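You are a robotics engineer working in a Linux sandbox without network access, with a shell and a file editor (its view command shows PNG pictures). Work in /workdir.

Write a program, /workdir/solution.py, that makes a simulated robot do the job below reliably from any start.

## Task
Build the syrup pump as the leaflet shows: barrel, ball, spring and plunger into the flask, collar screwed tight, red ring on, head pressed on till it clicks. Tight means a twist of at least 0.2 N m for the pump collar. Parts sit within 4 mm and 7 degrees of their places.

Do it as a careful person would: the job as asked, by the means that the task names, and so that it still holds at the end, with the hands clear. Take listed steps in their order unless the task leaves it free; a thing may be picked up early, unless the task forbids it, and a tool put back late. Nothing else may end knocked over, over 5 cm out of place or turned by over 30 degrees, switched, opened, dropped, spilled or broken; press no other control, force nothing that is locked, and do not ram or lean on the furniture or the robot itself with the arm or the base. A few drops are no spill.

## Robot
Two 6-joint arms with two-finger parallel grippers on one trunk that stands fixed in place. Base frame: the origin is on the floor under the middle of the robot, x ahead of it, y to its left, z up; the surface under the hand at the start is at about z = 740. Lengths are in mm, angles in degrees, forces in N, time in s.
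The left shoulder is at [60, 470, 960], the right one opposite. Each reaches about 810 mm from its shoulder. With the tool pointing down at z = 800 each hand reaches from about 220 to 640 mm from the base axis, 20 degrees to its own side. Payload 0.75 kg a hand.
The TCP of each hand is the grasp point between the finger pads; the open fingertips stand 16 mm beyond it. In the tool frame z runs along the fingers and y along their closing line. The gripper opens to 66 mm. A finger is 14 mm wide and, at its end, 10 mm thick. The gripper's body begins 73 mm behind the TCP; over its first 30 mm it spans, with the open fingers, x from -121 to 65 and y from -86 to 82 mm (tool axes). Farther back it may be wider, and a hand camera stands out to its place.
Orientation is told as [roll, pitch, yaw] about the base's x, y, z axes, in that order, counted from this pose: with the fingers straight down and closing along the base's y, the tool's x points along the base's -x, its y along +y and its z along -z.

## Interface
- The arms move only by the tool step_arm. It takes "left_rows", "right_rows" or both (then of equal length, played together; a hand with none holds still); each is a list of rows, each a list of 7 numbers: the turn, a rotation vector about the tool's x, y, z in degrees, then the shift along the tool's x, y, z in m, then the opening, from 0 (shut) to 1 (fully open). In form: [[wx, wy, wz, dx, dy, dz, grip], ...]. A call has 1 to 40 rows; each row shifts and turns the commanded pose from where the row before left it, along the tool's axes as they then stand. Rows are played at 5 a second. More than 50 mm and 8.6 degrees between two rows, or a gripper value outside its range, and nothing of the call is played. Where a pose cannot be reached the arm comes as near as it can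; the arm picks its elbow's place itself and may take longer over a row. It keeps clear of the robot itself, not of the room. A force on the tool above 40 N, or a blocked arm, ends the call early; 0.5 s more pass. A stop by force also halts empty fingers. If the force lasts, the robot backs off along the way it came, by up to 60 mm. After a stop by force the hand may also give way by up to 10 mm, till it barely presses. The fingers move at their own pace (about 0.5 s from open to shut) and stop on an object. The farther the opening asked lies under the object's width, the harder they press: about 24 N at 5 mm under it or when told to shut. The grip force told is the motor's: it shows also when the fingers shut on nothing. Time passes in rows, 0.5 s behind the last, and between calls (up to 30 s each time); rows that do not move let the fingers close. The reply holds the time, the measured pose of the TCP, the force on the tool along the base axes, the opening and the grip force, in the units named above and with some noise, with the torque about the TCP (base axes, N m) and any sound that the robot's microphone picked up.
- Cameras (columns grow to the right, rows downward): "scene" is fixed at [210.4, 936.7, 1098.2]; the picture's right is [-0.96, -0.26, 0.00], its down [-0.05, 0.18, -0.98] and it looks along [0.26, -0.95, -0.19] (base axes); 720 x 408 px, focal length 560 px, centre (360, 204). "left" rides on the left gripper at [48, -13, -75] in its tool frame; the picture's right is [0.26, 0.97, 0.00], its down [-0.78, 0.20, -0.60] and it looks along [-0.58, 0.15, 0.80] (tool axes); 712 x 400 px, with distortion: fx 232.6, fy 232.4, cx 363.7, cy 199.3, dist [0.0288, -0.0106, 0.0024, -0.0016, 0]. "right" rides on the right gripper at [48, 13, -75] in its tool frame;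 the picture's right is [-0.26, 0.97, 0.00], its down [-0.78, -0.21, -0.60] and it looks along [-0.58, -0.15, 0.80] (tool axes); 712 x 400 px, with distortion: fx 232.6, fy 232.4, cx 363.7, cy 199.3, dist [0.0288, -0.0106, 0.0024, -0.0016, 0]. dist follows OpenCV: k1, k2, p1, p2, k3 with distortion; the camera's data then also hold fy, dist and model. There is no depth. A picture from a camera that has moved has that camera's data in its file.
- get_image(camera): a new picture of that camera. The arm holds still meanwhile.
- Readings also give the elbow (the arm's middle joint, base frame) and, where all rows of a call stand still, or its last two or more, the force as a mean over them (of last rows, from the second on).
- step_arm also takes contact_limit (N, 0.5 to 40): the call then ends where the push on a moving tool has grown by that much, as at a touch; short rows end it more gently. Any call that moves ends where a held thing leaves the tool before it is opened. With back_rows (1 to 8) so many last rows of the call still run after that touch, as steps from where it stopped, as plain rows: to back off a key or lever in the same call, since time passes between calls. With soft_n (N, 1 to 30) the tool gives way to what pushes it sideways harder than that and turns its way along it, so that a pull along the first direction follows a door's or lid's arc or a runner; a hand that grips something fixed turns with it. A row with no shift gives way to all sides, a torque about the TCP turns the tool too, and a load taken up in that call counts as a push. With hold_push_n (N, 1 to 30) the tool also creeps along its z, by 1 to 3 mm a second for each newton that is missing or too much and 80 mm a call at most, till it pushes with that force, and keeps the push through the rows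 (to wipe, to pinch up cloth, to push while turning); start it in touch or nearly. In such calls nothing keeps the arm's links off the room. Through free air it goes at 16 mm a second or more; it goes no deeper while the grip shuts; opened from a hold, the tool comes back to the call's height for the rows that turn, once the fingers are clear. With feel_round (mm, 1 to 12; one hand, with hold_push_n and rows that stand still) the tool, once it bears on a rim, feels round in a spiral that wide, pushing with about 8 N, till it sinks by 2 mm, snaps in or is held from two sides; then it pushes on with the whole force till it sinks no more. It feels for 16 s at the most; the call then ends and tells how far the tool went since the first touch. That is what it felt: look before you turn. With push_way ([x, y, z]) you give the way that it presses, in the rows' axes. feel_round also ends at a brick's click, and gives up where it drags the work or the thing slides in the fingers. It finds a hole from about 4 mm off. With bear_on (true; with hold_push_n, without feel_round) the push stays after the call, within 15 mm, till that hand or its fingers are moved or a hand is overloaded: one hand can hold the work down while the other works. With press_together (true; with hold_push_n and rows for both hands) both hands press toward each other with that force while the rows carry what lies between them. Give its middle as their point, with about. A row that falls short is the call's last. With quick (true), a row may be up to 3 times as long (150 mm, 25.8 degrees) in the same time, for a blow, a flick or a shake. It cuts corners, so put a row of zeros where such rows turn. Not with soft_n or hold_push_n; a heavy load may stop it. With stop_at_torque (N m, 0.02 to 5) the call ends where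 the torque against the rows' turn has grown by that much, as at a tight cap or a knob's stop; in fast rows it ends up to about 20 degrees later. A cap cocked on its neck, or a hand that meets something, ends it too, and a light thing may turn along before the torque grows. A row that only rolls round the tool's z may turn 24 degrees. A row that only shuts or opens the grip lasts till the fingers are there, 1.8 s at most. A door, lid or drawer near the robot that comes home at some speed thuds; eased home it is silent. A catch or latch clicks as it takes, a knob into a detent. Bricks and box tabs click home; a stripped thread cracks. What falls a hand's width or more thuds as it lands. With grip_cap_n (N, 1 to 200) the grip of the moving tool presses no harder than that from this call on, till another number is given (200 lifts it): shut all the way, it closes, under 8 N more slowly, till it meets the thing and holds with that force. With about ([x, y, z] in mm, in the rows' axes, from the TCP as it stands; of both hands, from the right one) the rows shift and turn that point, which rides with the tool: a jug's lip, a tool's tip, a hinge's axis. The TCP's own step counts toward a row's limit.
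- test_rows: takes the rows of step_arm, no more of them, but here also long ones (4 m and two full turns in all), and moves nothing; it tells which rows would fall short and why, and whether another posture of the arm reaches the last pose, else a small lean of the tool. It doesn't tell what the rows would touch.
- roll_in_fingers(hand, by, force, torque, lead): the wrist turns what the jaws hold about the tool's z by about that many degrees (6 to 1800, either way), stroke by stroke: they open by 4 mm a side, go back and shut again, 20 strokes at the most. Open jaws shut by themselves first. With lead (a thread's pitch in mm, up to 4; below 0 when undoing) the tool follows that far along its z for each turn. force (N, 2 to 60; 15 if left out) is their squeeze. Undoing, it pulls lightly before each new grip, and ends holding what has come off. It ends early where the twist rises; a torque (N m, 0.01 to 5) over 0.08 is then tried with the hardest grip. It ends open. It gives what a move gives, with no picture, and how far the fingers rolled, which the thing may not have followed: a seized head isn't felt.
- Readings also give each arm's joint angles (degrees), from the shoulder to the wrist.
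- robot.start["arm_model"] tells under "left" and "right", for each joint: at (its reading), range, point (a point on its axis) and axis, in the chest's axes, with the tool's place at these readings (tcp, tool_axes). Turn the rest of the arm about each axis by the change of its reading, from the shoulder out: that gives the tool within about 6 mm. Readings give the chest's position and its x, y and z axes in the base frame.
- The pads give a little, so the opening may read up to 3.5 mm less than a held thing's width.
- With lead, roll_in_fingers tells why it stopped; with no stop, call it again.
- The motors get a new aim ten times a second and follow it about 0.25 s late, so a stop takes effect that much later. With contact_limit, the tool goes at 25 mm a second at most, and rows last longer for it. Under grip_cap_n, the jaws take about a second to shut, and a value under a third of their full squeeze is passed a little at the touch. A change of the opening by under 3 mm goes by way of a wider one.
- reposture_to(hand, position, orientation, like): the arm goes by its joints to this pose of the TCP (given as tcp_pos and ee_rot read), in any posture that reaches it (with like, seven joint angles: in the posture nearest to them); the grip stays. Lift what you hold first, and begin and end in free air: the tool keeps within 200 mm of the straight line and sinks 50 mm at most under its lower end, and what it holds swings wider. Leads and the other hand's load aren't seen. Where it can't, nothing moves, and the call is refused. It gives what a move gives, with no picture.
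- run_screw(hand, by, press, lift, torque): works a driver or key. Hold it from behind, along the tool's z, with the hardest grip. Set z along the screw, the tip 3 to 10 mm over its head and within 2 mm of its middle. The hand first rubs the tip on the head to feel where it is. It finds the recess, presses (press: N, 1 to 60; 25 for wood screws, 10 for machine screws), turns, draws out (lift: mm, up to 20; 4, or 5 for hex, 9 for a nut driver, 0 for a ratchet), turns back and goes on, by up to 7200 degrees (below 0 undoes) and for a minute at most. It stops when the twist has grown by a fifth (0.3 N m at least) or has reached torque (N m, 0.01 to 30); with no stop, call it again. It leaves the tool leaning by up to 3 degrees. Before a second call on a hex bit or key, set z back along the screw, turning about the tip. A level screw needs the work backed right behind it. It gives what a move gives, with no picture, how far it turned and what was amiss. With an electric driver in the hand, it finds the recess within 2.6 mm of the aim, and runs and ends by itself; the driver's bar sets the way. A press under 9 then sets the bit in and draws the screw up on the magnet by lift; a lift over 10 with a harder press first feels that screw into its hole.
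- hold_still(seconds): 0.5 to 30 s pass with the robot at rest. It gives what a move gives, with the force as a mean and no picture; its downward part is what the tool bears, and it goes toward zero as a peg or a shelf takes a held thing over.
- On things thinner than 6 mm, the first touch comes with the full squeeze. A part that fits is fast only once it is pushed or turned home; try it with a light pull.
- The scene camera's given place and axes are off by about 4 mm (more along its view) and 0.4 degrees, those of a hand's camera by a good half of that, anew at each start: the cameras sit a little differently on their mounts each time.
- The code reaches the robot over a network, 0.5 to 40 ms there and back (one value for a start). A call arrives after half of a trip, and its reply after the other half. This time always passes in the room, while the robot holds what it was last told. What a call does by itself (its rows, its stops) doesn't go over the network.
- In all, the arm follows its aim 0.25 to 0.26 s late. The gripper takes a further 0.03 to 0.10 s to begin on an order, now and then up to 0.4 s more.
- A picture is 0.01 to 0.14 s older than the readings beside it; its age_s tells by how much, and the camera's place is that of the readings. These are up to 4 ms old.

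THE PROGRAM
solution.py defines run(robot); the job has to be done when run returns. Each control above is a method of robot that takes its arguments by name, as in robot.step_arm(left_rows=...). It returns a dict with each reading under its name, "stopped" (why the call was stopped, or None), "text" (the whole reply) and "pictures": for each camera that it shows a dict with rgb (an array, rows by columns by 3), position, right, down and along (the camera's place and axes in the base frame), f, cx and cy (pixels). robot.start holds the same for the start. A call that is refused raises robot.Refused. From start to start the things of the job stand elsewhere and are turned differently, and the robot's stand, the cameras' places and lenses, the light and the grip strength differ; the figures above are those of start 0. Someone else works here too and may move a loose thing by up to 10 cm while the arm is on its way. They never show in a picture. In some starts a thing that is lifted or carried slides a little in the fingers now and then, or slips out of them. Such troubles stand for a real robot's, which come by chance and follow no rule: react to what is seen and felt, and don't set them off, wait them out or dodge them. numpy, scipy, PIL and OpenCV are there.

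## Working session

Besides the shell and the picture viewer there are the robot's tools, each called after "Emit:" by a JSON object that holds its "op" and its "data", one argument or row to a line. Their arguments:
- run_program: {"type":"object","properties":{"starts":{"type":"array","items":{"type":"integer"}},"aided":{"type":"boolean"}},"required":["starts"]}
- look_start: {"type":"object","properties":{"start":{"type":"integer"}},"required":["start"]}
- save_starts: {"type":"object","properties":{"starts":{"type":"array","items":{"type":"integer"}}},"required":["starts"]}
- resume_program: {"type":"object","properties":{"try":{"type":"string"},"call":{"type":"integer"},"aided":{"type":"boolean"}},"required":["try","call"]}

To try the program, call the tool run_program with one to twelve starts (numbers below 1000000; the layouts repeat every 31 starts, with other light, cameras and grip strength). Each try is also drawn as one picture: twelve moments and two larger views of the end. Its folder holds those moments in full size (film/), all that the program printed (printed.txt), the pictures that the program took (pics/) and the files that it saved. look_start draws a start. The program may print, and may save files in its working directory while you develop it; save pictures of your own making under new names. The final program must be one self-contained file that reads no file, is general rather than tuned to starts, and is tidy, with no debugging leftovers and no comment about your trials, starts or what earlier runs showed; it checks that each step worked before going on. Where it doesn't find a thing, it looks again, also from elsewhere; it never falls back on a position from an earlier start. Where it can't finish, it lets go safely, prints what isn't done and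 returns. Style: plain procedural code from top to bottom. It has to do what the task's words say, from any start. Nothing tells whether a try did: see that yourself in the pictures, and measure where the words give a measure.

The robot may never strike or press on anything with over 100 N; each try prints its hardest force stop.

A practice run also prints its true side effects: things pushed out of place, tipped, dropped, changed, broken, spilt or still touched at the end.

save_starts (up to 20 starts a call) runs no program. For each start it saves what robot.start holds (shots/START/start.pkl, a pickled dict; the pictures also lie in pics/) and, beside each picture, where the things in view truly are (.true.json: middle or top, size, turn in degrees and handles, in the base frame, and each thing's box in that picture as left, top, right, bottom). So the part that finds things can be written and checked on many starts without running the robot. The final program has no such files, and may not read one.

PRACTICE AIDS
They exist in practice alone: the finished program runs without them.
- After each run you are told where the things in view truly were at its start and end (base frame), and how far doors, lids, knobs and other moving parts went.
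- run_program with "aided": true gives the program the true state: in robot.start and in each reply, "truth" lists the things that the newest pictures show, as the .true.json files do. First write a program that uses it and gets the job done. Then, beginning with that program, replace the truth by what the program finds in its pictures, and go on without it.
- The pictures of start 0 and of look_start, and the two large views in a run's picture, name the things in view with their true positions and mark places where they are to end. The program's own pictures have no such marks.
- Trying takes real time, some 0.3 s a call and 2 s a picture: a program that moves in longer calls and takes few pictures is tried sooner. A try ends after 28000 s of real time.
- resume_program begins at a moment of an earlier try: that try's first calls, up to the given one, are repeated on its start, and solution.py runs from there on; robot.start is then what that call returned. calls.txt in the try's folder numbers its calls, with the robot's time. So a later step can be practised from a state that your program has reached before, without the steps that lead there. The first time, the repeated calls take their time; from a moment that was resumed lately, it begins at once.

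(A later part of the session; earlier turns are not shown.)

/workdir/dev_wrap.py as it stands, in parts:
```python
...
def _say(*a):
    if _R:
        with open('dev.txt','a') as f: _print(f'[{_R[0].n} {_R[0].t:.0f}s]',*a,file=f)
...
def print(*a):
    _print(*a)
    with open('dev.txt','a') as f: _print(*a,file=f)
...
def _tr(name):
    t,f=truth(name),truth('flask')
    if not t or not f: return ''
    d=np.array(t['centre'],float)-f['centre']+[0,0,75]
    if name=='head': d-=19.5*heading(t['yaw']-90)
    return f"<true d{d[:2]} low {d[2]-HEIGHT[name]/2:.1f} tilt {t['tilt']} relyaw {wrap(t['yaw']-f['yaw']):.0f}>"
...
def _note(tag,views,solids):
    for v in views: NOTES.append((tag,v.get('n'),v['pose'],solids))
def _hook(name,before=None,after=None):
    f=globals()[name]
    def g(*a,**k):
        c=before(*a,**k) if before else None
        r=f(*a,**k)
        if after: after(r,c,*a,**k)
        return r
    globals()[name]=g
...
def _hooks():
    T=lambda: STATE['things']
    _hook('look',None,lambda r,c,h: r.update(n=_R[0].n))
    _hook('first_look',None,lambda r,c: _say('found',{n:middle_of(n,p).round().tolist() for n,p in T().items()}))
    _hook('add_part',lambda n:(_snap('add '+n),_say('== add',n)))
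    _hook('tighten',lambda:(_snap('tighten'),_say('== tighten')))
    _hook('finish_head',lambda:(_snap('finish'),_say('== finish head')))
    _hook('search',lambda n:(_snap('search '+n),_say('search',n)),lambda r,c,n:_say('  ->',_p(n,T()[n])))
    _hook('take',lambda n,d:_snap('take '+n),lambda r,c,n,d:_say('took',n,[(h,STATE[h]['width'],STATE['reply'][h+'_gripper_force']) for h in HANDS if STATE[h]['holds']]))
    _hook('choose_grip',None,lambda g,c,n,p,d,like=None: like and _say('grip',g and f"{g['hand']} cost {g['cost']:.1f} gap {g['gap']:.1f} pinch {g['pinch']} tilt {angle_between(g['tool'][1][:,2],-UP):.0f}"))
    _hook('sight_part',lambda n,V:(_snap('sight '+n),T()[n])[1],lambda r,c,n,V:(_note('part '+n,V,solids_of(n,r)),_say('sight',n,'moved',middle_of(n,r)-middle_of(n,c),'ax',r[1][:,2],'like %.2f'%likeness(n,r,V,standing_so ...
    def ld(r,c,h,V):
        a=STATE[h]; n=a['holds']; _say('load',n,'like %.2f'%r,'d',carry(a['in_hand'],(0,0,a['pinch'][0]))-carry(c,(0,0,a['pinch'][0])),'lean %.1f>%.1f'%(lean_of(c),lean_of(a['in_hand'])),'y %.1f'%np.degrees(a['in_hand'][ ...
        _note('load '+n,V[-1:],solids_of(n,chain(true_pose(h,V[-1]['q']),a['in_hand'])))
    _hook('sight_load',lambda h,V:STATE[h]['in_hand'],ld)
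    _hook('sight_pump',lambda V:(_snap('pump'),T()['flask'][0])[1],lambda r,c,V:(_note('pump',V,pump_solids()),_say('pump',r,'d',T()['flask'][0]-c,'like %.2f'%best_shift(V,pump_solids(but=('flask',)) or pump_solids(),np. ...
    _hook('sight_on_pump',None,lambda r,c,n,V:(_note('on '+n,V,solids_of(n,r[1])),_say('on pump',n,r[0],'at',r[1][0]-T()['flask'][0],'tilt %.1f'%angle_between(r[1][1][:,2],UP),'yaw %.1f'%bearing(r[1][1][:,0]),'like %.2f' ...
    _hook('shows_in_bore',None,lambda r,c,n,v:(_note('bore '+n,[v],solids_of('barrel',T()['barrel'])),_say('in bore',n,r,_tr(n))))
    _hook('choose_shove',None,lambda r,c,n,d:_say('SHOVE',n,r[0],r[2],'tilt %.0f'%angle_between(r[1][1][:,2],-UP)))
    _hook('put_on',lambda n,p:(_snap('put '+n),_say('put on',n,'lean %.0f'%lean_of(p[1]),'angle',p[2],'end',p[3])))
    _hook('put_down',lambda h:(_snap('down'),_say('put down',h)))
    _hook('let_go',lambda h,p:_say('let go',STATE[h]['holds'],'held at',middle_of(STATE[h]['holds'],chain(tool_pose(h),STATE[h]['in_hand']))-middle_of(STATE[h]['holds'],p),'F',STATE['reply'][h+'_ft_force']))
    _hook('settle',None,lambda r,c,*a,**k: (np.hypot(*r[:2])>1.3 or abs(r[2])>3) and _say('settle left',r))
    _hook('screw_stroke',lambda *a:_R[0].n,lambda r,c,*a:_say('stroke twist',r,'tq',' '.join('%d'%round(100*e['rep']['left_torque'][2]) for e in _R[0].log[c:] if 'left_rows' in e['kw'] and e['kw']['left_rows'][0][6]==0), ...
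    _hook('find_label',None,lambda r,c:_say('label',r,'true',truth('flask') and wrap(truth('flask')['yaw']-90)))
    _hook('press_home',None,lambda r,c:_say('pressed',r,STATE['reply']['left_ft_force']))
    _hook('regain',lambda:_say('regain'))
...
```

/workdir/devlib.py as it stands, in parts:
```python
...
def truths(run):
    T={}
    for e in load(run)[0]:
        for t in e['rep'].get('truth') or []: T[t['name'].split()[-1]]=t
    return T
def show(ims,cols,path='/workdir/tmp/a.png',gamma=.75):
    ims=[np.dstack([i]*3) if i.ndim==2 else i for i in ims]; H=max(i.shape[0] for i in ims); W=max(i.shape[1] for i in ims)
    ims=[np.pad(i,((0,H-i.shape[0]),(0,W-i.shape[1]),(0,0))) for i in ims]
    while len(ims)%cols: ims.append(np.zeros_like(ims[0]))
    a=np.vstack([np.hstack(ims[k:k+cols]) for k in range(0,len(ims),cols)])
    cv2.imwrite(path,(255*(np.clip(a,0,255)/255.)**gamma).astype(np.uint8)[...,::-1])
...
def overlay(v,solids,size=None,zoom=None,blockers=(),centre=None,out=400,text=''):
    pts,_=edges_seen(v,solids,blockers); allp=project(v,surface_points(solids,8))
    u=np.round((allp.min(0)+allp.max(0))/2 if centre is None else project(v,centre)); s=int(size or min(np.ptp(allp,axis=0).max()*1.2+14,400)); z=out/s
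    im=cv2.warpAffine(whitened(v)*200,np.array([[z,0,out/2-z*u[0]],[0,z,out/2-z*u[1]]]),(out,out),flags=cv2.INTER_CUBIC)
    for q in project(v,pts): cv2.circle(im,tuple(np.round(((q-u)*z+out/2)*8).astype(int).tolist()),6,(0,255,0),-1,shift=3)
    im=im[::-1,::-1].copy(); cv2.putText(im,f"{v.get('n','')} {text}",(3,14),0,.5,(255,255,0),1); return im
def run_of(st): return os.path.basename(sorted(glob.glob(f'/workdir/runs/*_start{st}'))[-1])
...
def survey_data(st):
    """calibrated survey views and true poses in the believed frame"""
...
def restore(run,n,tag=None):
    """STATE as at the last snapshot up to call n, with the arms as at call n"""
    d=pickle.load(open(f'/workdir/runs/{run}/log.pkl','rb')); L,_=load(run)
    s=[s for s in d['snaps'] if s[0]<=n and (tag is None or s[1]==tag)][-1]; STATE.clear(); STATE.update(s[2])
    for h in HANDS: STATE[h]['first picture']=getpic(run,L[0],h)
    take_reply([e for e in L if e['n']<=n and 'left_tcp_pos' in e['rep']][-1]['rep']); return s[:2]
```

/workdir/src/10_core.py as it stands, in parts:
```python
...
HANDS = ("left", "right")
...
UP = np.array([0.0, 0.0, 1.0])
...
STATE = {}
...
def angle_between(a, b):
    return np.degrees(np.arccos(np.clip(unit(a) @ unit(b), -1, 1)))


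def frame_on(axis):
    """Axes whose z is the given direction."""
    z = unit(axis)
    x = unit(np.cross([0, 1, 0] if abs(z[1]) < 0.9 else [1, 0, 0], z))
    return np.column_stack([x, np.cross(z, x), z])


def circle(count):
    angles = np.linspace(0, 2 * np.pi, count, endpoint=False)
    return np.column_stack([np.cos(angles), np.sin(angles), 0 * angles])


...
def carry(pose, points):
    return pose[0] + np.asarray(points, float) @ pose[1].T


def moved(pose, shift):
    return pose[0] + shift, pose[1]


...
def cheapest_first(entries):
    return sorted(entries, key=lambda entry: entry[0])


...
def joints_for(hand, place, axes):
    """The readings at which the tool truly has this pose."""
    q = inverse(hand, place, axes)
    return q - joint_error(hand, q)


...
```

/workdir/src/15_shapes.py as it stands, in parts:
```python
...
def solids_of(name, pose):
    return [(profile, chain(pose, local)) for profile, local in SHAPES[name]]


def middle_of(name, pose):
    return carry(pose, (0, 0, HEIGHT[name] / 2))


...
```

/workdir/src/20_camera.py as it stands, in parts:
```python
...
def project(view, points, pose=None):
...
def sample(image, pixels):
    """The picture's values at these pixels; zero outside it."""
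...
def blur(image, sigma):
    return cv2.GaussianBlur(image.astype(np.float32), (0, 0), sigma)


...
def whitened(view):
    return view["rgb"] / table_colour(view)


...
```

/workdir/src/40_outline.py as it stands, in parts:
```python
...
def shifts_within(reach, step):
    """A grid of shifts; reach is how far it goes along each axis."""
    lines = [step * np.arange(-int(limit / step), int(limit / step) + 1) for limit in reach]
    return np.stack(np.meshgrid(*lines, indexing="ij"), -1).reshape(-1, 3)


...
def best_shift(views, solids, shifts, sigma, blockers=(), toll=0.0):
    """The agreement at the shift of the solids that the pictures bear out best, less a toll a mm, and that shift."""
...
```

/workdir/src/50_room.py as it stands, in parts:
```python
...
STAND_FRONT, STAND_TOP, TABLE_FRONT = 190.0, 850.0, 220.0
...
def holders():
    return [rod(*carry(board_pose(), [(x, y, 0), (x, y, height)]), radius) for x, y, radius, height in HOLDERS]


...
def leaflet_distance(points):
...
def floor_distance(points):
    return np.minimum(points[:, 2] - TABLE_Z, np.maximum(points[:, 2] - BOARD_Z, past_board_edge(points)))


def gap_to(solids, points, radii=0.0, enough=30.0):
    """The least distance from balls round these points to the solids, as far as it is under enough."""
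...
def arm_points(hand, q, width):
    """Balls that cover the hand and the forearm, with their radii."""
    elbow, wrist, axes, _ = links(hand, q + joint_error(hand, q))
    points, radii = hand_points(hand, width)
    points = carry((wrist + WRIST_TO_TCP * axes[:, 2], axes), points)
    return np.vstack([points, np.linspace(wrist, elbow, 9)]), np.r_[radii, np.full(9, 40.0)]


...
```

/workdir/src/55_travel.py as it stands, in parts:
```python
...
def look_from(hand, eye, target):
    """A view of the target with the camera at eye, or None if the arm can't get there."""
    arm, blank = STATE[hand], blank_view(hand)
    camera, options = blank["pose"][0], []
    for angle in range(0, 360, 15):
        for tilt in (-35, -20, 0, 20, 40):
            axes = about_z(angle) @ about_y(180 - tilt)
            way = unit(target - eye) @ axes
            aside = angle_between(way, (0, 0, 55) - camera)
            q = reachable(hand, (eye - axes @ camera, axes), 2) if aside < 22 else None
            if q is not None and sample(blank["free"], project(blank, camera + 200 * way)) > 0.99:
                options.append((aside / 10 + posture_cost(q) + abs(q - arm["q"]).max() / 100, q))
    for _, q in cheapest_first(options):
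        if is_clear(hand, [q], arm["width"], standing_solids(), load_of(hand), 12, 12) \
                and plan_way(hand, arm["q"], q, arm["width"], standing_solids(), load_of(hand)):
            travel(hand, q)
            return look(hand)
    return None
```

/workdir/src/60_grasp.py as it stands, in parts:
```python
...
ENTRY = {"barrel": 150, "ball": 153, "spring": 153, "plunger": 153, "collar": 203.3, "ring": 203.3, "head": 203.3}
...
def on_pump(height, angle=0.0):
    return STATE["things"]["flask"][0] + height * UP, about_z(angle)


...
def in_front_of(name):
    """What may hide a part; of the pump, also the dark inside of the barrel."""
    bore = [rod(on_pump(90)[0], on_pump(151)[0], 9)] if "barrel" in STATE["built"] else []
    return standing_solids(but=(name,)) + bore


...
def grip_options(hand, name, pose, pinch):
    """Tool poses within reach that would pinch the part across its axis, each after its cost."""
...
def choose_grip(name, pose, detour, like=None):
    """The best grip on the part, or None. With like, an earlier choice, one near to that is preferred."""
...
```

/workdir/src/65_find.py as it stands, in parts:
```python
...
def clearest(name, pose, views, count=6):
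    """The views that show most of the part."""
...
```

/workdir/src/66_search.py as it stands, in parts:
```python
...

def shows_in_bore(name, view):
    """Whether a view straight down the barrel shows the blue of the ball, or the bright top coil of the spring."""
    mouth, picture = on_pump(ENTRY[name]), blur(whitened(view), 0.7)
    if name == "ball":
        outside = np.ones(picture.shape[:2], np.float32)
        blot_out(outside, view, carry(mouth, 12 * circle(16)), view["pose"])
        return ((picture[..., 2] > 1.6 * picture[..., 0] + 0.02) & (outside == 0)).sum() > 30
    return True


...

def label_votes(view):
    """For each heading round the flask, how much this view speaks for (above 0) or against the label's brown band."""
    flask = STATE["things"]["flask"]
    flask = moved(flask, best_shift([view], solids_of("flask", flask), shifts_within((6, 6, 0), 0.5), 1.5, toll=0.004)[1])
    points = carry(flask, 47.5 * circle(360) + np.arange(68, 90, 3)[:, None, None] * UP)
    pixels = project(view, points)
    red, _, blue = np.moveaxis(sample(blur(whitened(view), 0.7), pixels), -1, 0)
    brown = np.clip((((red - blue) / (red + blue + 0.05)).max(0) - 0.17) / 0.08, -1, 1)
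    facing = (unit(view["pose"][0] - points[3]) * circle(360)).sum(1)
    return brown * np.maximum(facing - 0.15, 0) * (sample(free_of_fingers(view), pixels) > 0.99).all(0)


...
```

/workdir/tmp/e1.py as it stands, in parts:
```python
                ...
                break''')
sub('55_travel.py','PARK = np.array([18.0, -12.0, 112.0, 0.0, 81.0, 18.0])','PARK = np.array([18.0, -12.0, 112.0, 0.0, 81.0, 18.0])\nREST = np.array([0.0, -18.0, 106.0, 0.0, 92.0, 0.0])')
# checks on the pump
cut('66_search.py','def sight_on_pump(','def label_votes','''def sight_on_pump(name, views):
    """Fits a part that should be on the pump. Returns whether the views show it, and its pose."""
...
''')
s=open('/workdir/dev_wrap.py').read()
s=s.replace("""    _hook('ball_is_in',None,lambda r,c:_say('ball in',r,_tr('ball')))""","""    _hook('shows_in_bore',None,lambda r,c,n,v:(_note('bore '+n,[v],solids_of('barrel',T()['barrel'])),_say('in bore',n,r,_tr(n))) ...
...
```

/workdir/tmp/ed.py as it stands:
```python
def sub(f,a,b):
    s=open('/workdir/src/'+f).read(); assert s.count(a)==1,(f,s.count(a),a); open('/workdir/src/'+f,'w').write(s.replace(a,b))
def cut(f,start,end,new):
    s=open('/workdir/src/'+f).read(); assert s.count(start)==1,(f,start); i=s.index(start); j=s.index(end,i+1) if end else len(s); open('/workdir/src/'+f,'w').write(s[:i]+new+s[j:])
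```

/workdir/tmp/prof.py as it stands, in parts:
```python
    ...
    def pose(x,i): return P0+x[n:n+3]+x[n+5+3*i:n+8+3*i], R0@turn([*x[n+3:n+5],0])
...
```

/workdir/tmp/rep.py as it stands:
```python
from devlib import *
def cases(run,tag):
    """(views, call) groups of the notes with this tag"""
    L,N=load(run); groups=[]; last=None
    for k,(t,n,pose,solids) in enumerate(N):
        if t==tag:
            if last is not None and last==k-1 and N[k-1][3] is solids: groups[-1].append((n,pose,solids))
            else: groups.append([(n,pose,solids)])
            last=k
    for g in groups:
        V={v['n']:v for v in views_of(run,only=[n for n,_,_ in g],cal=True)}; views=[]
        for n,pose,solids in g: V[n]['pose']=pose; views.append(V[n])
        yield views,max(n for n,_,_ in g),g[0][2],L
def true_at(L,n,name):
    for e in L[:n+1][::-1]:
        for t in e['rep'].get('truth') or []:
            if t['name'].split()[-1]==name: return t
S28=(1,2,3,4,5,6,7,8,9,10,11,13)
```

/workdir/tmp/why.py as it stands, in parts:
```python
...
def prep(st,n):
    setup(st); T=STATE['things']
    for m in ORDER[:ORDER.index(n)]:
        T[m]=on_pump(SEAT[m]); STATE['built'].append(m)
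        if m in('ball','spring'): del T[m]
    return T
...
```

View /workdir/tmp/a.png

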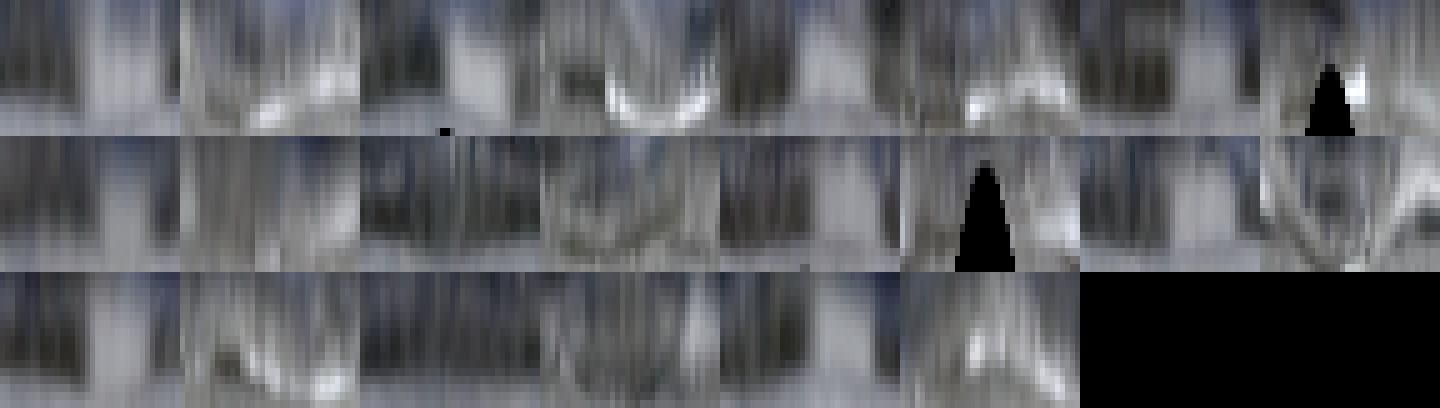

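```bash
cd /workdir/tmp; cat > e.py <<'E'
from ed import *
cut('66_search.py','def shows_in_bore(','def label_votes','''def bore_colours(view):
    """In a view straight down the barrel, the share of blue in its middle, and how light it is at the least round that."""
    barrel = solids_of("barrel", STATE["things"]["barrel"])
    shift = best_shift([view], barrel, shifts_within((4, 4, 0), 0.25), 1.2, in_front_of("barrel"))[1]
    rings = carry(moved(on_pump(90), shift), np.linspace(0.5, 9.5, 19)[:, None, None] * circle(36))
    red, _, blue = np.moveaxis(sample(blur(whitened(view), 0.5), project(view, rings)), -1, 0)
    grey = red[14:][(blue[14:] < 1.3 * red[14:] + 0.02) & (red[14:] > 0)]
    return (blue[:10] > 1.6 * red[:10] + 0.02).mean(), np.percentile(grey, 25) if len(grey) else 0


def is_in_bore(name):
    """Looks down the barrel: the ball shows blue, and the spring's coils hide the dark floor round the ball."""
    mouth = on_pump(ENTRY[name])[0]
    for view in filter(None, (look_from("left", mouth + height * UP, mouth) for height in (110, 135, 160))):
        blue, floor = bore_colours(view)
        if name == "ball":
            STATE["bare floor"] = floor
        if blue > 0.15 and (name == "ball" or floor > 1.3 * STATE["bare floor"]):
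            return True
    return False


''')
sub('55_travel.py','''            if q is not None and sample(blank["free"], project(blank, camera + 200 * way)) > 0.99:
''','''            cone = carry((camera + 200 * way, frame_on(way)), 22 * circle(6))
            if q is not None and sample(blank["free"], project(blank, cone)).min() > 0.99:
''')
E
python3 e.py; cd ..; python3 - <<'E'
s=open('dev_wrap.py').read()
i=s.index("    _hook('shows_in_bore'"); j=s.index("\n",i)
s=s[:i]+"""    _hook('bore_colours',None,lambda r,c,v:(_note('bore '+STATE['unchecked'][0],[v],solids_of('barrel',T()['barrel'])),_say('bore',np.array(r))))
    _hook('is_in_bore',None,lambda r,c,n:_say('in bore',n,r,_tr(n)))"""+s[j:]
open('dev_wrap.py','w').write(s)
E
cat > tmp/t.py <<'E'
import sys,time; sys.path.insert(0,'/workdir/tmp')
from rep import *
for st in S28:
    run=f'028_start{st}'; R=[]
    for tag in('bore ball','bore spring'):
        for views,n,solids,L in list(cases(run,tag))[:1]:
            restore(run,n); R.append(bore_colours(views[0]))
    if R: print(st,np.array(R).ravel(),R[1][1]/R[0][1])
E
./py tmp/t.py; (./py tmp/plan.py "range(31,47)" > tmp/o1.txt & ./py tmp/plan.py "range(47,62)" > tmp/o2.txt; wait); cat tmp/o1.txt tmp/o2.txt
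```

```text
1 [0.97 0.16 0.92 0.31] 1.9524548
2 [0.96 0.14 0.9  0.25] 1.7565749
3 [0.97 0.16 0.92 0.22] 1.3686422
4 [0.85 0.12 0.69 0.28] 2.3834648
5 [0.79 0.14 0.43 0.25] 1.7482487
6 [0.95 0.11 0.62 0.24] 2.1971326
7 [0.95 0.14 0.88 0.25] 1.8035916
8 [0.97 0.14 0.94 0.24] 1.6886973
9 [0.88 0.12 0.85 0.29] 2.3673692
11 [0.95 0.11 0.83 0.19] 1.7688416
13 [0.91 0.13 0.88 0.26] 2.0833774
L00 | bar lc5g15 l99 | bal lc2g30 l-12 | spr rc6g30 lc1g16 l-5 | plu lc6g30 l-35 | col rc6g30 lc2g15 l10 S-320 | rin lc3g30 l-10 | hea SHOVEr[26. 15.]t14 rc14g11 lc1g30 l-10 (16s) 28s
L01 | bar rc9g11 lc2g22 l86 (6s)| bal rc8g16 lc2g23 l0 | spr rc6g30 lc0g30 l0 (6s)| plu rc6g30 lc0g30 l0 | col lc2g19 l-5 S-310 | rin lc1g19 l-0 | hea rc6g30 lc0g30 l0  25s
L02 | bar lc3g12 l71 | bal lc7g19 l0 | spr lc2g23 l-10 | plu lc4g30 l-30 | col rc7g16 lc0g30 l0 S-320 | rin lc4g13 l20 | hea lc0g22 l0  12s
L03 | bar lc15g26 lc3g14 l86 (7s)| bal rc10g7 lc1g30 l0 (6s)| spr lc4g19 l-25 | plu rc10g30 lc0g30 l0 | col lc1g30 l-5 S-310 | rin lc5g30 l-20 | hea lc6g30 l-35  23s
L04 | bar rc6g30 lc1g17 l86 | bal rc9g11 lc3g30 l0 | spr rc11g15 [-1.  0.  0.]lc7g15 l80 (11s)| plu rc6g29 lc0g24 l0 | col rc8g25 lc0g14 l0 S-310 | rin lc2g28 l0 | hea rc6g30 lc1g29 l0  35s
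L05 | bar lc9g4 l101 | bal lc2g22 l0 | spr rc6g30 lc0g30 l0 (7s)| plu lc7g30 l-40 | col rc6g25 lc0g30 l0 S-320 | rin lc2g19 l-0 | hea rc7g30 lc0g30 l0  17s
L06 | bar lc5g6 l81 | bal lc3g19 l0 | spr rc7g15 lc1g30 l-5 (6s)| plu lc7g30 l-40 | col rc6g21 lc1g30 l-5 S-320 | rin lc9g4 l17 | hea rc6g14 lc1g30 l-10  18s
L07 | bar rc12g13 lc2g30 l71 | bal lc4g12 l0 | spr rc13g15 [-1.  0.  0.]lc5g19 l90 | plu lc4g30 l-30 | col lc4g15 l-20 S-310 | rin lc1g21 l0 | hea lc0g30 l0  15s
L08 | bar rc6g30 lc1g20 l86 | bal lc3g15 l0 | spr lc3g14 l-15 | plu lc4g30 l-30 | col rc6g14 lc0g27 l0 S-320 | rin lc1g30 l0 | hea lc2g30 l-15  9s
L09 | bar rc11g14 lc1g30 l86 | bal rc10g7 lc1g18 l0 | spr rc6g28 lc0g19 l0 | plu rc7g30 lc0g29 l0 | col rc8g30 lc0g18 l0 S-310 | rin lc6g8 l5 | hea rc11g19 lc0g24 l0  18s
L10 | bar lc6g11 l106 | bal lc3g18 l0 | spr rc13g15 [-1.  0.  0.]lc5g30 l90 | plu lc5g30 l-30 | col rc9g15 lc0g30 l0 S-310 | rin lc1g15 l0 | hea lc1g30 l-10  10s
L11 | bar lc7g8 l98 | bal rc7g19 lc2g12 l0 | spr lc2g30 l-15 | plu rc7g30 lc0g30 l0 | col lc3g30 l-20 S-320 | rin lc2g16 l0 | hea rc10g23 lc1g30 l-5  15s
L12 | bar lc6g28 l102 | bal lc6g24 l0 | spr lc4g15 l-25 | plu lc4g30 l-30 | col rc8g15 lc0g17 l0 S-310 | rin lc1g20 l0 | hea lc0g30 l-0  7s
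L13 | bar lc1g23 l87 | bal lc6g23 l0 | spr lc3g30 l-20 | plu lc5g30 l-30 | col rc6g17 lc0g30 l0 S-310 | rin lc2g13 l5 | hea rc6g30 lc0g30 l0  7s
L14 | bar rc15g30 lc2g27 l71 | bal lc7g13 l0 | spr rc10g16 [-1.  0.  0.]lc6g14 l85 | plu lc5g30 l-30 | col lc0g16 l0 S-310 | rin lc1g30 l0 | hea rc6g30 lc0g27 l0  13s
L15 | bar lc2g30 l77 | bal lc1g30 l0 | spr lc5g18 l-25 | plu lc5g30 l-30 | col rc6g29 lc0g27 l0 S-320 | rin lc1g17 l0 | hea rc15g22 lc0g30 l0  9s
L16 | bar rc7g21 lc2g16 l81 | bal lc5g30 l0 | spr rc6g16 lc0g26 l0 | plu rc6g30 lc0g30 l0 | col rc6g16 lc0g25 l0 S-320 | rin lc3g19 l-10 | hea lc2g30 l-15  14s
L17 | bar rc6g30 lc1g30 l86 | bal lc1g14 l0 | spr rc10g18 [-1.  0.  0.]lc5g24 l90 (6s)| plu lc5g30 l-30 | col lc0g16 l0 S-320 | rin lc1g23 l0 | hea lc5g14 l-25  15s
L18 | bar lc5g20 l106 | bal rc8g14 lc1g30 l0 | spr lc5g28 l-25 | plu lc7g30 l-40 | col rc6g16 lc0g30 l0 S-310 | rin lc1g15 l0 | hea rc32g26 [ 0.  0. -1.]rc38g30 [ 0.  0. -1.]rc44g30 [ 0.  0. -1.]rc50g30 [ 0.  0. -1.](47s) 60s
L19 | bar rc10g24 lc3g19 l81 (9s)| bal rc7g30 lc4g30 l0 (7s)| spr rc6g30 lc2g30 l-20 (6s)| plu rc6g30 lc1g29 l-10 | col lc0g19 l0 S-320 | rin lc6g12 l-20 | hea rc6g30 lc0g25 l0  34s
L20 | bar rc10g19 lc1g30 l86 (6s)| bal rc7g18 lc2g12 l0 | spr rc6g30 lc1g30 l0 | plu rc7g30 lc0g30 l0 | col rc15g7 lc0g15 l0 S-310 | rin lc1g19 l0 | hea lc8g16 l-40  26s
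L21 | bar rc7g30 lc2g15 l91 | bal rc7g17 lc2g13 l0 | spr rc6g30 lc0g20 l0 | plu rc6g30 lc0g22 l0 | col rc9g30 lc0g19 l0 S-310 | rin lc3g28 l-10 | hea lc2g16 l-15  19s
L22 | bar rc10g24 lc3g16 l101 (6s)| bal rc7g17 lc2g15 l0 | spr rc9g13 lc0g27 l0 | plu rc6g30 lc0g30 l0 | col rc6g17 lc0g17 l0 S-310 | rin lc1g30 l0 | hea rc14g21 lc0g30 l0  21s
L23 | bar NONE (12s)| bal rc8g12 lc1g26 l0 | spr lc6g19 l-30 | plu rc7g30 lc0g30 l0 | col lc4g15 l-20 S-310 | rin lc1g19 l0 | hea rc9g8 lc0g28 l0  21s
L24 | bar rc17g18 lc1g19 l86 | bal lc5g21 l0 | spr lc3g15 l-20 | plu lc3g30 l-25 | col rc7g19 lc0g30 l0 S-310 | rin lc1g17 l0 | hea lc1g20 l-10  8s
L25 | bar rc9g23 NOPLACE | bal lc2g18 l0 | spr lc3g25 l-20 | plu lc7g30 l-40 | col rc6g30 lc0g30 l0 S-320 | rin lc1g30 l0 | hea lc12g30 l73  8s
L26 | bar rc7g17 lc3g19 l86 | bal rc9g12 lc1g20 l0 | spr rc6g30 lc0g14 l0 | plu rc6g30 lc0g30 l0 | col lc0g15 l-0 S-310 | rin lc1g30 l0 | hea rc6g30 lc0g25 l0  14s
L27 | bar lc4g30 l87 | bal rc7g30 lc2g13 l0 | spr NONE | plu rc6g30 lc0g30 l0 | col rc9g16 lc0g15 l0 S-320 | rin lc1g28 l0 | hea lc0g18 l-0  11s
L28 | bar rc6g30 lc3g14 l86 | bal lc4g30 l0 | spr rc6g14 lc0g26 l0 | plu rc6g30 lc0g30 l0 | col lc0g14 l-0 S-310 | rin lc1g18 l0 | hea lc1g30 l-10  14s
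L29 | bar lc7g30 l67 | bal rc15g4 lc1g30 l0 | spr lc5g17 l-25 | plu rc10g30 lc0g30 l0 | col rc7g15 lc0g30 l0 S-310 | rin lc2g30 l-5 | hea lc0g30 l0  9s
L30 | bar lc11g15 lc1g23 l86 | bal rc8g30 lc1g15 l0 | spr rc6g20 lc0g30 l0 | plu rc12g30 lc0g30 l0 | col lc4g30 l-25 S-310 | rin lc13g6 l35 | hea rc6g30 lc0g30 l0  15s
```

```bash
cd /workdir; sed -i 's/np.percentile(grey, 25)/np.percentile(grey, 15)/' src/66_search.py; ./py tmp/t.py; ./py tmp/why.py "[(54,'barrel'),(58,'spring'),(49,'head')]"; cat > tmp/t2.py <<'E'
import sys; sys.path.insert(0,'/workdir/tmp')
from why import *
for st,n in [(54,'barrel'),(56,'barrel'),(58,'spring'),(49,'head')]:
    T=prep(st,n); print(st,'board',STATE['board'],'leaflet',STATE['leaflet'][0],{k:(middle_of(k,p).round(),p[1][:,2].round(2)) if k==n else middle_of(k,p).round() for k,p in T.items()})
E
./py tmp/t2.py
```

```text
1 [0.97 0.14 0.92 0.28] 2.0316572
2 [0.96 0.11 0.9  0.19] 1.7553767
3 [0.97 0.13 0.92 0.2 ] 1.6127883
4 [0.85 0.1  0.69 0.24] 2.3679156
5 [0.79 0.13 0.43 0.23] 1.8553673
6 [0.95 0.09 0.62 0.22] 2.3502097
7 [0.95 0.12 0.88 0.22] 1.8364265
8 [0.97 0.13 0.94 0.2 ] 1.6055293
9 [0.88 0.11 0.85 0.25] 2.3641655
11 [0.95 0.1  0.83 0.18] 1.7493001
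13 [0.91 0.11 0.88 0.23] 2.017718
L 23 barrel
  left (108, 23.5, 0) 0 {} onward None
  left (122, 23.5, 0.5) 0 {} onward None
  left (88, 23.5, 1) 0 {} onward None
  left (48, 8, 3) 0 {} onward None
  left (25, 8, 5) 12 {'things': (5, -5.2), 'table': (7, -2.7)} onward None
  right (108, 23.5, 0) 0 {} onward None
  right (122, 23.5, 0.5) 0 {} onward None
  right (88, 23.5, 1) 0 {} onward None
  right (48, 8, 3) 0 {} onward None
  right (25, 8, 5) 0 {} onward None
L 27 spring
  left (22, 15.2, 0) 0 {} onward None
  left (8, 15.2, 0.3) 0 {} onward None
  left (15, 15.2, 1.5) 0 {} onward None
  right (22, 15.2, 0) 49 {'things': (40, -5.2), 'table': (9, 0.4)} onward None
  right (8, 15.2, 0.3) 50 {'things': (41, -5.2), 'table': (9, 0.4)} onward None
  right (15, 15.2, 1.5) 49 {'things': (40, -5.2), 'table': (9, 0.4)} onward None
L 18 head
  left (22, 32, 0) 0 {} onward None
  left (6, 22, 2) 0 {} onward None
  right (22, 32, 0) 595 {'own0o': (231, 2.9), 'table': (97, 0.4), 'ok': (261, 30.0), 'reach': (2, 0.0), 'things': (4, -2.0)} onward 31.000015625545544
  right (6, 22, 2) 716 {'body': (8, 1.1), 'own0o': (594, 2.6), 'ok': (33, 30.0), 'table': (75, -0.4), 'things': (6, -2.5)} onward 31.000015287832976
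54 board [ 419.52 -101.39    2.74] leaflet [610.26 186.5  740.  ] {'flask': array([384., 138., 815.]), 'ring': array([510., 154., 747.]), 'ball': array([ 306., -202.,  754.]), 'collar': array([542.,  37., 758.]), 'head': array([ 557., -182.,  763.]), 'barrel': (array([628., -52., 755.]), array([ 0.51, -0.86,  0.01])), 'plunger': array([523., -90., 785.]), 'spring': array([508., -55., 763.])}
56 board [474.52 -40.     2.39] leaflet [667. 198. 740.] {'flask': array([558., 285., 815.]), 'ring': array([457.,  88., 755.]), 'ball': array([383.,   4., 754.]), 'collar': array([ 499., -138.,  758.]), 'head': array([532., 125., 755.]), 'barrel': (array([ 577., -143.,  760.]), array([ 0.37, -0.93,  0.  ])), 'plunger': array([578., -30., 785.]), 'spring': array([424., -44., 763.])}
58 board [ 434.42 -164.84   -0.32] leaflet [628.51 112.92 740.  ] {'flask': array([375., 235., 815.]), 'ring': array([437.,  97., 747.]), 'collar': array([ 592., -154.,  758.]), 'head': array([370., 107., 755.]), 'barrel': array([375., 235., 824.]), 'plunger': array([ 540., -161.,  785.]), 'spring': (array([ 246., -279.,  748.]), array([-0.08, -1.  ,  0.  ]))}
49 board [420.88 -82.9    0.31] leaflet [590.26 168.5  740.  ] {'flask': array([462., 274., 815.]), 'ring': array([462., 274., 903.]), 'collar': array([462., 274., 886.]), 'head': (array([ 488., -273.,  755.]), array([ 0., -0., -1.])), 'barrel': array([462., 274., 824.]), 'plunger': array([462., 274., 906.])}
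```

```bash
cd /workdir; cat > tmp/t2.py <<'E'
from devlib import *
ims=[]
for st,n in [(54,'barrel'),(56,'barrel'),(58,'spring'),(49,'head')]:
    V,P=survey_data(st); pose=P[n]; c=middle_of(n,pose); STATE['things']={'flask':P['flask']}
    print(st,n,c,pose[1][:,2],truths(run_of(st))[n])
    for v in clearest(n,pose,V,2): ims.append(overlay(v,solids_of(n,pose),300,out=380,text=f's{st}'))
show(ims,4,gamma=1)
E
./py tmp/t2.py
```

```text
54 barrel [628.92 -53.67 752.  ] [ 0.71 -0.7   0.07] {'name': 'pump barrel', 'centre': [626.0, -60.0, 752.0], 'size': [32.0, 32.0, 138.0], 'yaw': 45.0, 'tilt': 86, 'foot_top_z': [729.0, 775.0]}
56 barrel [ 575.43 -143.07  760.  ] [ 0.36 -0.93  0.  ] {'name': 'pump barrel', 'centre': [575.0, -140.0, 760.0], 'size': [32.0, 32.0, 138.0], 'yaw': 22.0, 'tilt': 90, 'foot_top_z': [744.0, 776.0]}
58 spring [ 253.92 -271.71  747.  ] [ 1.   -0.06  0.  ] {'name': 'pump spring', 'centre': [256.0, -269.0, 747.0], 'size': [16.0, 15.0, 30.0], 'yaw': 88.0, 'tilt': 90, 'foot_top_z': [740.0, 755.0]}
49 head [ 487.56 -272.83  754.  ] [ 0.  0. -1.] {'name': 'pump head', 'centre': [472.0, -281.0, 754.0], 'size': [32.0, 71.0, 29.0], 'yaw': 107.0, 'tilt': 180, 'foot_top_z': [740.0, 769.0]}
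```

View /workdir/tmp/a.png

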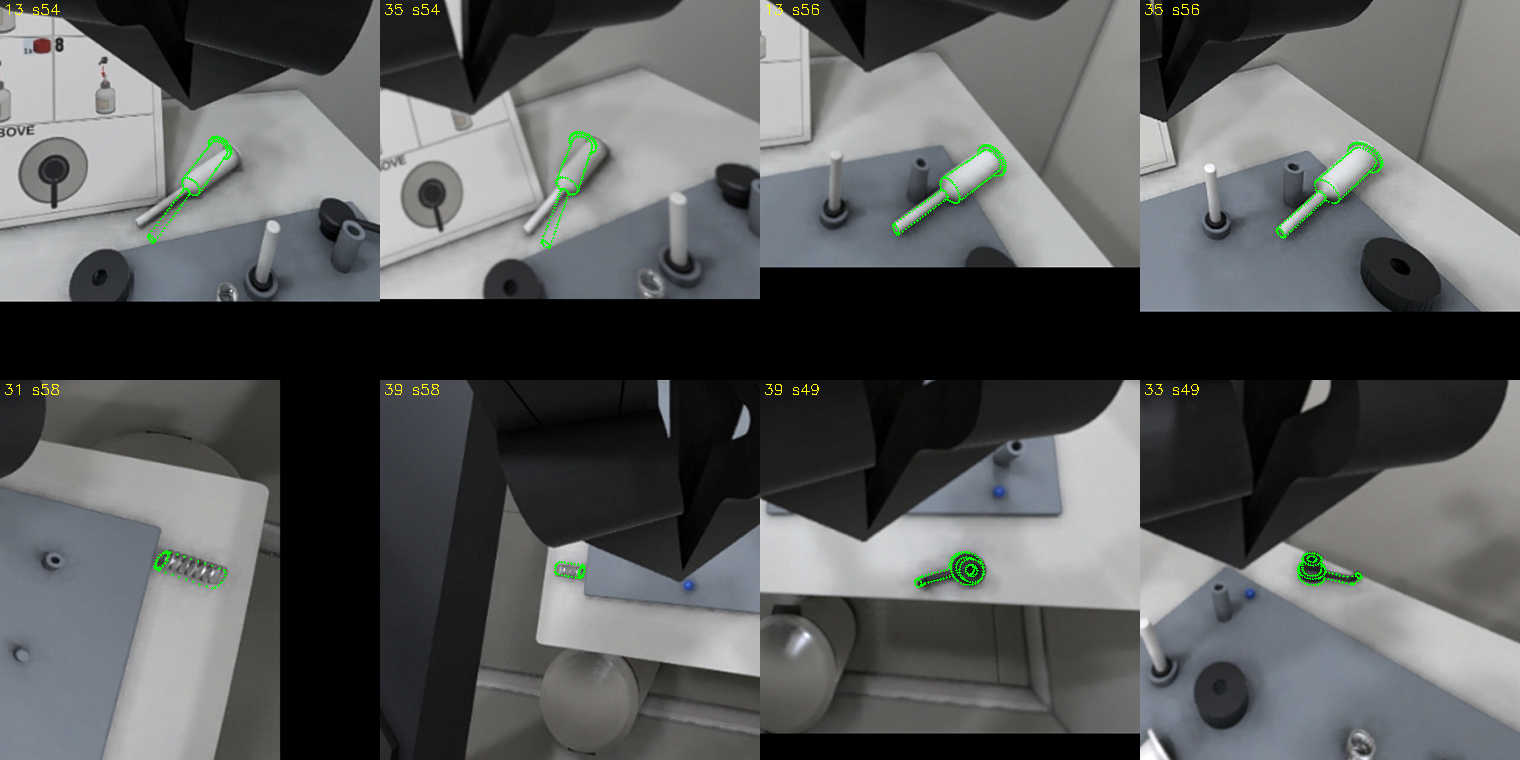

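```bash
cd /workdir; cat > tmp/t2.py <<'E'
import sys; sys.path.insert(0,'/workdir/tmp')
from why import *
def blockers(hand,q,w,n):
    pts,rad=arm_points(hand,q,w); out={}
    for k,p in STATE['things'].items():
        if k!=n: out[k]=gap_to(solids_of(k,p),pts,rad)
    out['hold']=gap_to(holders(),pts,rad); out['leaf']=(leaflet_distance(pts)-8-rad).min(); out['stand']=(np.maximum(pts[:,0]-STAND_FRONT,pts[:,2]-STAND_TOP)-rad).min(); out['floor']=(floor_distance(pts)-rad).min()
    return {k:round(float(v),1) for k,v in out.items() if v<6}
T=prep(54,'barrel')
for label,pose in(('found',T['barrel']),('true',survey_data(54)[1]['barrel'])):
    T=prep(54,'barrel'); T['barrel']=pose; print(label,pose[0],pose[1][:,2])
    for h in HANDS:
        for ht in(8,16,25,40,55,80,100):
            O=grip_options(h,'barrel',pose,(ht,8 if ht<60 else 23.5,0))
            print(h,ht,len(O))
            for c,t in cheapest_first(O)[:6]: print('    %.1f tilt %.0f roll %.0f'%(c,angle_between(t[1][:,2],-UP),np.degrees(np.arcsin(t[1][2,1]))),blockers(h,joints_for(h,*t),17 if ht<60 else 33,'barrel'))
p=survey_data(58)[1]['spring']; T=prep(58,'spring'); print(choose_grip('spring',p,6))
E
./py tmp/t2.py; grep -h barrel runs/*_start54/printed.txt runs/*_start23/printed.txt | head; ls runs | grep -E "start(23|54)$"
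```

```text
found [593.24   7.14 754.84] [ 0.51 -0.86  0.01]
left 8 27
    6.4 tilt 45 roll 0 {'collar': 4.2, 'leaf': -1.5, 'floor': 5.0}
    6.8 tilt 50 roll 0 {'collar': 0.7, 'leaf': -1.8, 'floor': 4.5}
    6.8 tilt 45 roll -0 {'ring': -0.4, 'collar': -0.1, 'leaf': -1.4, 'floor': -0.8}
    7.0 tilt 41 roll 10 {'collar': 2.4, 'leaf': -1.1, 'floor': 2.9}
    7.0 tilt 50 roll -0 {'ring': -3.9, 'collar': -0.6, 'leaf': -1.6, 'floor': -14.3}
    7.2 tilt 46 roll 10 {'collar': -0.0, 'leaf': -1.5, 'floor': 2.3}
left 16 18
    7.0 tilt 50 roll 0 {'collar': 3.0, 'leaf': -5.1, 'floor': 4.6}
    7.4 tilt 50 roll -0 {'ring': -1.7, 'collar': -0.6, 'leaf': -5.0, 'floor': -14.3}
    7.6 tilt 46 roll 10 {'collar': 0.8, 'leaf': -4.8, 'floor': 3.1}
    7.6 tilt 55 roll 0 {'collar': -1.5, 'leaf': -5.4, 'floor': 4.5}
    7.7 tilt 55 roll -0 {'ring': -2.4, 'collar': -1.2, 'leaf': -5.8, 'floor': -27.6}
    8.0 tilt 41 roll -10 {'collar': 2.0, 'leaf': -4.4, 'floor': 3.9}
left 25 12
    8.0 tilt 55 roll -0 {'ring': -0.2, 'collar': -1.0, 'leaf': -9.6, 'floor': -27.5}
    8.3 tilt 51 roll 10 {'collar': -3.6, 'leaf': -8.9, 'floor': 3.3}
    8.4 tilt 60 roll -0 {'collar': -2.2, 'leaf': -12.8, 'floor': -40.5}
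    8.5 tilt 60 roll 0 {'collar': -4.7, 'leaf': -10.3, 'floor': 1.1}
    8.5 tilt 46 roll -10 {'collar': 2.1, 'leaf': -8.4, 'floor': -5.7}
    8.7 tilt 51 roll -10 {'ring': -2.7, 'collar': 0.3, 'leaf': -8.6, 'floor': -19.0}
left 40 0
left 55 0
left 80 0
left 100 0
right 8 0
right 16 0
right 25 0
right 40 0
right 55 0
right 80 0
right 100 0
true [579.62  -5.63 747.19] [ 0.71 -0.7   0.07]
left 8 0
left 16 1
    7.2 tilt 45 roll 0 {'collar': 3.9, 'leaf': 5.0, 'floor': -1.4}
left 25 2
    10.3 tilt 46 roll 10 {'collar': 3.2, 'leaf': -1.1, 'floor': -8.4}
    10.5 tilt 51 roll 10 {'collar': -1.3, 'leaf': -0.7, 'floor': -21.9}
left 40 0
left 55 0
left 80 0
left 100 0
right 8 0
right 16 0
right 25 0
right 40 0
right 55 0
right 80 0
right 100 0
{'cost': np.float64(13.058376184157403), 'hand': 'right', 'tool': (array([ 253.05, -271.66,  758.31]), array([[-0.96,  0.06, -0.26],
       [ 0.06,  1.  ,  0.01],
       [ 0.26,  0.  , -0.97]])), 'pinch': (8, 15.2), 'opening': 31.2, 'gap': np.float64(18.392761305073833)}
025_start54grep: runs/*_start23/printed.txt: No such file or directory
```

```bash
cd /workdir; for s in 1 2 3 4 5 6 7 8 9 11 13; do echo "# $s"; sed -n '/== add barrel/,/the barrel is in place/p' runs/028_start$s/printed.txt | grep -E "grip |load barrel|put |slipped|turned" | cut -c1-130 | sed -e 's/<err.*tilt/tilt/' -e 's/load barrel like//' ; done
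```

```text
# 1
[55 102s] grip right cost 8.6 gap 11.6 pinch (88, 23.5) tilt 0
[66 118s]  0.39 d [ 0.18 -0.21  0.57] lean 86.0>87.0 y -0.5 w 22.4 tilt 87/86>
[66 118s] put down right
[69 126s]  0.36 d [0.14 0.18 0.1 ] lean 87.0>86.9 y -0.1 w 22.4 tilt 86/85>
[81 145s] grip left cost 1.5 gap 25.7 pinch (108, 23.5) tilt 0
[90 158s]  0.35 d [-0.25  0.12 -0.57] lean 86.8>86.5 y 0.0 w 21.8 tilt 86/87>
[90 158s] put on barrel lean 87 angle 45 end 55
[95 168s]  0.53 d [-0.12 -0.11 -0.2 ] lean 86.5>86.3 y 0.1 w 21.8 tilt 0/1>
[110 188s]  0.34 d [-0.    0.02 -0.02] lean 86.3>86.3 y 0.1 w 21.8 tilt 0/0>
# 2
[55 102s] grip left cost 3.5 gap 12.0 pinch (122, 23.5) tilt 15
[62 115s]  0.51 d [-0.06 -0.02 -0.73] lean 71.5>71.4 y -0.0 w 22.6 tilt 86/86>
[62 115s] put on barrel lean 71 angle 240 end 39
[67 125s]  0.53 d [ 0.02  0.03 -0.02] lean 71.4>71.3 y -0.0 w 22.6 tilt 0/1>
[80 145s]  0.37 d [-0.06 -0.03  0.04] lean 71.3>71.3 y 0.1 w 22.6 tilt 1/0>
# 3
[55 102s] grip left cost 15.0 gap 23.1 pinch (48, 8) tilt 25
[63 117s]  0.43 d [-1.26  0.14  0.47] lean -105.8>-106.1 y 0.1 w 6.7 tilt 81/82>
[63 117s] put down left
[66 125s]  0.44 d [-0.01 -0.02  0.22] lean -106.1>-106.0 y 0.0 w 6.7 tilt 86/87>
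[78 145s] grip left cost 3.3 gap 17.9 pinch (108, 23.5) tilt 10
[87 157s]  0.35 d [-0.21  0.07 -0.72] lean 86.7>86.1 y 0.0 w 22.1 tilt 86/86>
[87 157s] put on barrel lean 86 angle 255 end 53
[91 166s]  0.51 d [-0.05 -0.04 -0.3 ] lean 86.1>86.1 y -0.0 w 22.1 tilt 0/0>
[104 185s]  0.34 d [-0.28  0.22  1.88] lean 86.1>85.7 y -0.0 w 22.1 tilt 0/0>
# 4
[55 100s] grip right cost 6.5 gap 30.0 pinch (108, 23.5) tilt 0
[63 112s]  0.46 d [ 0.2  -0.02 -0.68] lean -86.3>-86.8 y -0.4 w 22.6 tilt 87/87>
[63 112s] put down right
[66 124s]  0.44 d [ 0.15  0.12 -0.18] lean -86.8>-87.2 y -0.3 w 22.6 tilt 87/86>
[80 150s] grip left cost 1.3 gap 14.0 pinch (108, 23.5) tilt 0
[87 161s]  0.37 d [-0.33  0.05 -1.22] lean 86.3>86.3 y -0.5 w 21.9 tilt 86/86>
[87 161s] put on barrel lean 86 angle 30 end 55
[92 172s]  0.27 d [-4.82  0.02  4.21] lean 86.3>61.8 y -0.8 w 21.9 tilt 24/34>
[107 200s] put on barrel lean 62 angle 30 end 47
[112 207s]  0.40 d [0.18 0.2  1.99] lean 61.8>43.3 y -0.6 w 22.0 tilt 18/28>
[118 226s] put on barrel lean 43 angle 45 end 49
[123 231s]  0.53 d [5.16 0.35 4.97] lean 43.3>28.0 y -1.5 w 22.1 tilt 15/14>
[146 259s]  0.46 d [ 0.04 -0.   -0.1 ] lean 28.0>28.2 y -1.5 w 21.9 tilt 0/2>
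# 5
[55 104s] grip left cost 9.8 gap 3.7 pinch (108, 23.5) tilt 15
[65 120s]  0.45 d [ 0.05 -0.21 -0.65] lean 101.2>101.2 y -1.2 w 22.6 tilt 86/87>
[65 120s] put on barrel lean 101 angle 240 end 59
[70 131s]  0.38 d [-0.03  0.01 -0.38] lean 101.2>100.8 y -1.0 w 21.8 tilt 0/0>
[79 146s]  0.29 d [-0.05 -0.05  0.41] lean 100.8>99.0 y -0.8 w 21.8 tilt 2/1>
# 6
[55 102s] grip left cost 5.7 gap 4.6 pinch (122, 23.5) tilt 5
[62 114s]  0.50 d [-0.4  -0.01 -1.07] lean 81.4>81.4 y 0.1 w 22.4 tilt 86/86>
[62 114s] put on barrel lean 81 angle 270 end 39
[67 124s]  0.40 d [-0.03  0.04  0.16] lean 81.4>81.4 y 0.0 w 21.7 tilt 0/1>
[82 146s]  0.32 d [-4.32 -0.14 -0.28] lean 81.4>82.3 y -0.0 w 21.7 tilt 1/0>
# 7
[55 101s] grip right cost 12.1 gap 14.0 pinch (25, 8) tilt 5
[63 117s]  0.22 d [-0.63 -0.14  0.86] lean -91.3>-91.6 y 0.1 w 6.7 tilt 87/87>
[63 117s] put down right
[66 126s]  0.30 d [-0.25  0.2  -0.03] lean -91.6>-94.1 y -0.1 w 6.7 tilt 89/86>
[79 149s] grip left cost 2.5 gap 30.0 pinch (108, 23.5) tilt 15
[87 162s]  0.43 d [0.21 0.06 0.19] lean 71.2>71.1 y -0.3 w 22.4 tilt 87/87>
[87 162s] put on barrel lean 71 angle 60 end 53
[92 170s]  0.54 d [-0.07 -0.11  0.1 ] lean 71.1>71.0 y -0.0 w 22.4 tilt 0/0>
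[99 189s] put on barrel lean 71 angle 60 end 53
[104 195s]  0.54 d [-0.13  0.   -0.38] lean 71.0>64.5 y 0.3 w 22.4 tilt 6/6>
[116 218s] put on barrel lean 65 angle 60 end 53
[121 223s]  0.54 d [-0.18  0.05 -0.16] lean 64.5>56.9 y 0.1 w 22.4 tilt 7/7>
[132 241s]  0.35 d [ 0.05 -0.16  0.08] lean 56.9>56.7 y 0.4 w 22.4 tilt 0/0>
# 8
[55 100s] grip right cost 6.4 gap 30.0 pinch (108, 23.5) tilt 0
[62 112s]  0.46 d [-0.11 -0.04 -0.72] lean 86.7>86.7 y -0.4 w 22.4 tilt 87/86>
[62 112s] put down right
[65 118s]  0.48 d [ 0.01  0.01 -0.01] lean 86.7>86.7 y -0.4 w 22.4 tilt 86/86>
[76 138s] grip left cost 1.4 gap 17.8 pinch (108, 23.5) tilt 0
[83 149s]  0.44 d [-0.42  0.03  0.02] lean 86.3>86.6 y 0.5 w 22.1 tilt 86/87>
[83 149s] put on barrel lean 87 angle 255 end 55
[88 159s]  0.50 d [ 0.01  0.02 -0.01] lean 86.6>86.6 y 0.5 w 22.1 tilt 0/0>
[104 180s]  0.36 d [-0.07  0.13  0.61] lean 86.6>86.4 y 0.2 w 22.1 tilt 0/0>
# 9
[55 103s] grip right cost 10.6 gap 14.4 pinch (48, 8) tilt 5
[65 118s]  0.42 d [ 0.67 -0.02 -0.6 ] lean 91.8>90.0 y 0.5 w 6.6 tilt 85/86>
[65 118s] put down right
[67 127s]  0.36 d [-0.14  0.11  0.2 ] lean 90.0>90.2 y 0.1 w 6.6 tilt 86/87>
[80 150s] grip left cost 1.5 gap 30.0 pinch (108, 23.5) tilt 0
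[88 162s]  0.38 d [-0.05 -0.05 -0.6 ] lean 90.6>89.4 y -0.5 w 22.1 tilt 90/90>
[88 162s] put on barrel lean 89 angle 240 end 57
[93 173s]  0.51 d [-0.    0.01 -0.06] lean 89.4>89.3 y -0.5 w 21.7 tilt 0/0>
[109 193s]  0.34 d [ 0.06  0.01 -0.17] lean 89.3>89.3 y -0.6 w 21.7 tilt 0/0>
# 11
[55 104s] grip left cost 5.6 gap 14.9 pinch (88, 23.5) tilt 11
the barrel has slipped out of the fingers
[77 156s] grip left cost 6.9 gap 11.5 pinch (88, 23.5) tilt 11
[85 172s]  0.38 d [ 0.37 -0.01 -0.52] lean 93.6>93.4 y -0.8 w 22.3 tilt 89/89>
[85 172s] put on barrel lean 93 angle 30 end 77
[90 181s]  0.47 d [-0.01 -0.15  0.13] lean 93.4>93.5 y -0.8 w 22.3 tilt 0/0>
[97 194s]  0.27 d [0.27 0.25 5.97] lean 93.5>92.0 y -0.5 w 22.3 tilt 1/0>
# 13
[55 102s] grip left cost 0.9 gap 23.9 pinch (108, 23.5) tilt 0
[63 116s]  0.31 d [-0.01  0.08 -1.  ] lean 87.6>86.7 y 0.3 w 22.2 tilt 87/86>
[63 116s] put on barrel lean 87 angle 30 end 55
[68 127s]  0.57 d [-0.07 -0.04  0.02] lean 86.7>86.5 y 0.3 w 21.9 tilt 0/0>
[83 147s]  0.35 d [-0.13 -0.12  0.9 ] lean 86.5>86.5 y 0.9 w 21.9 tilt 0/0>
```

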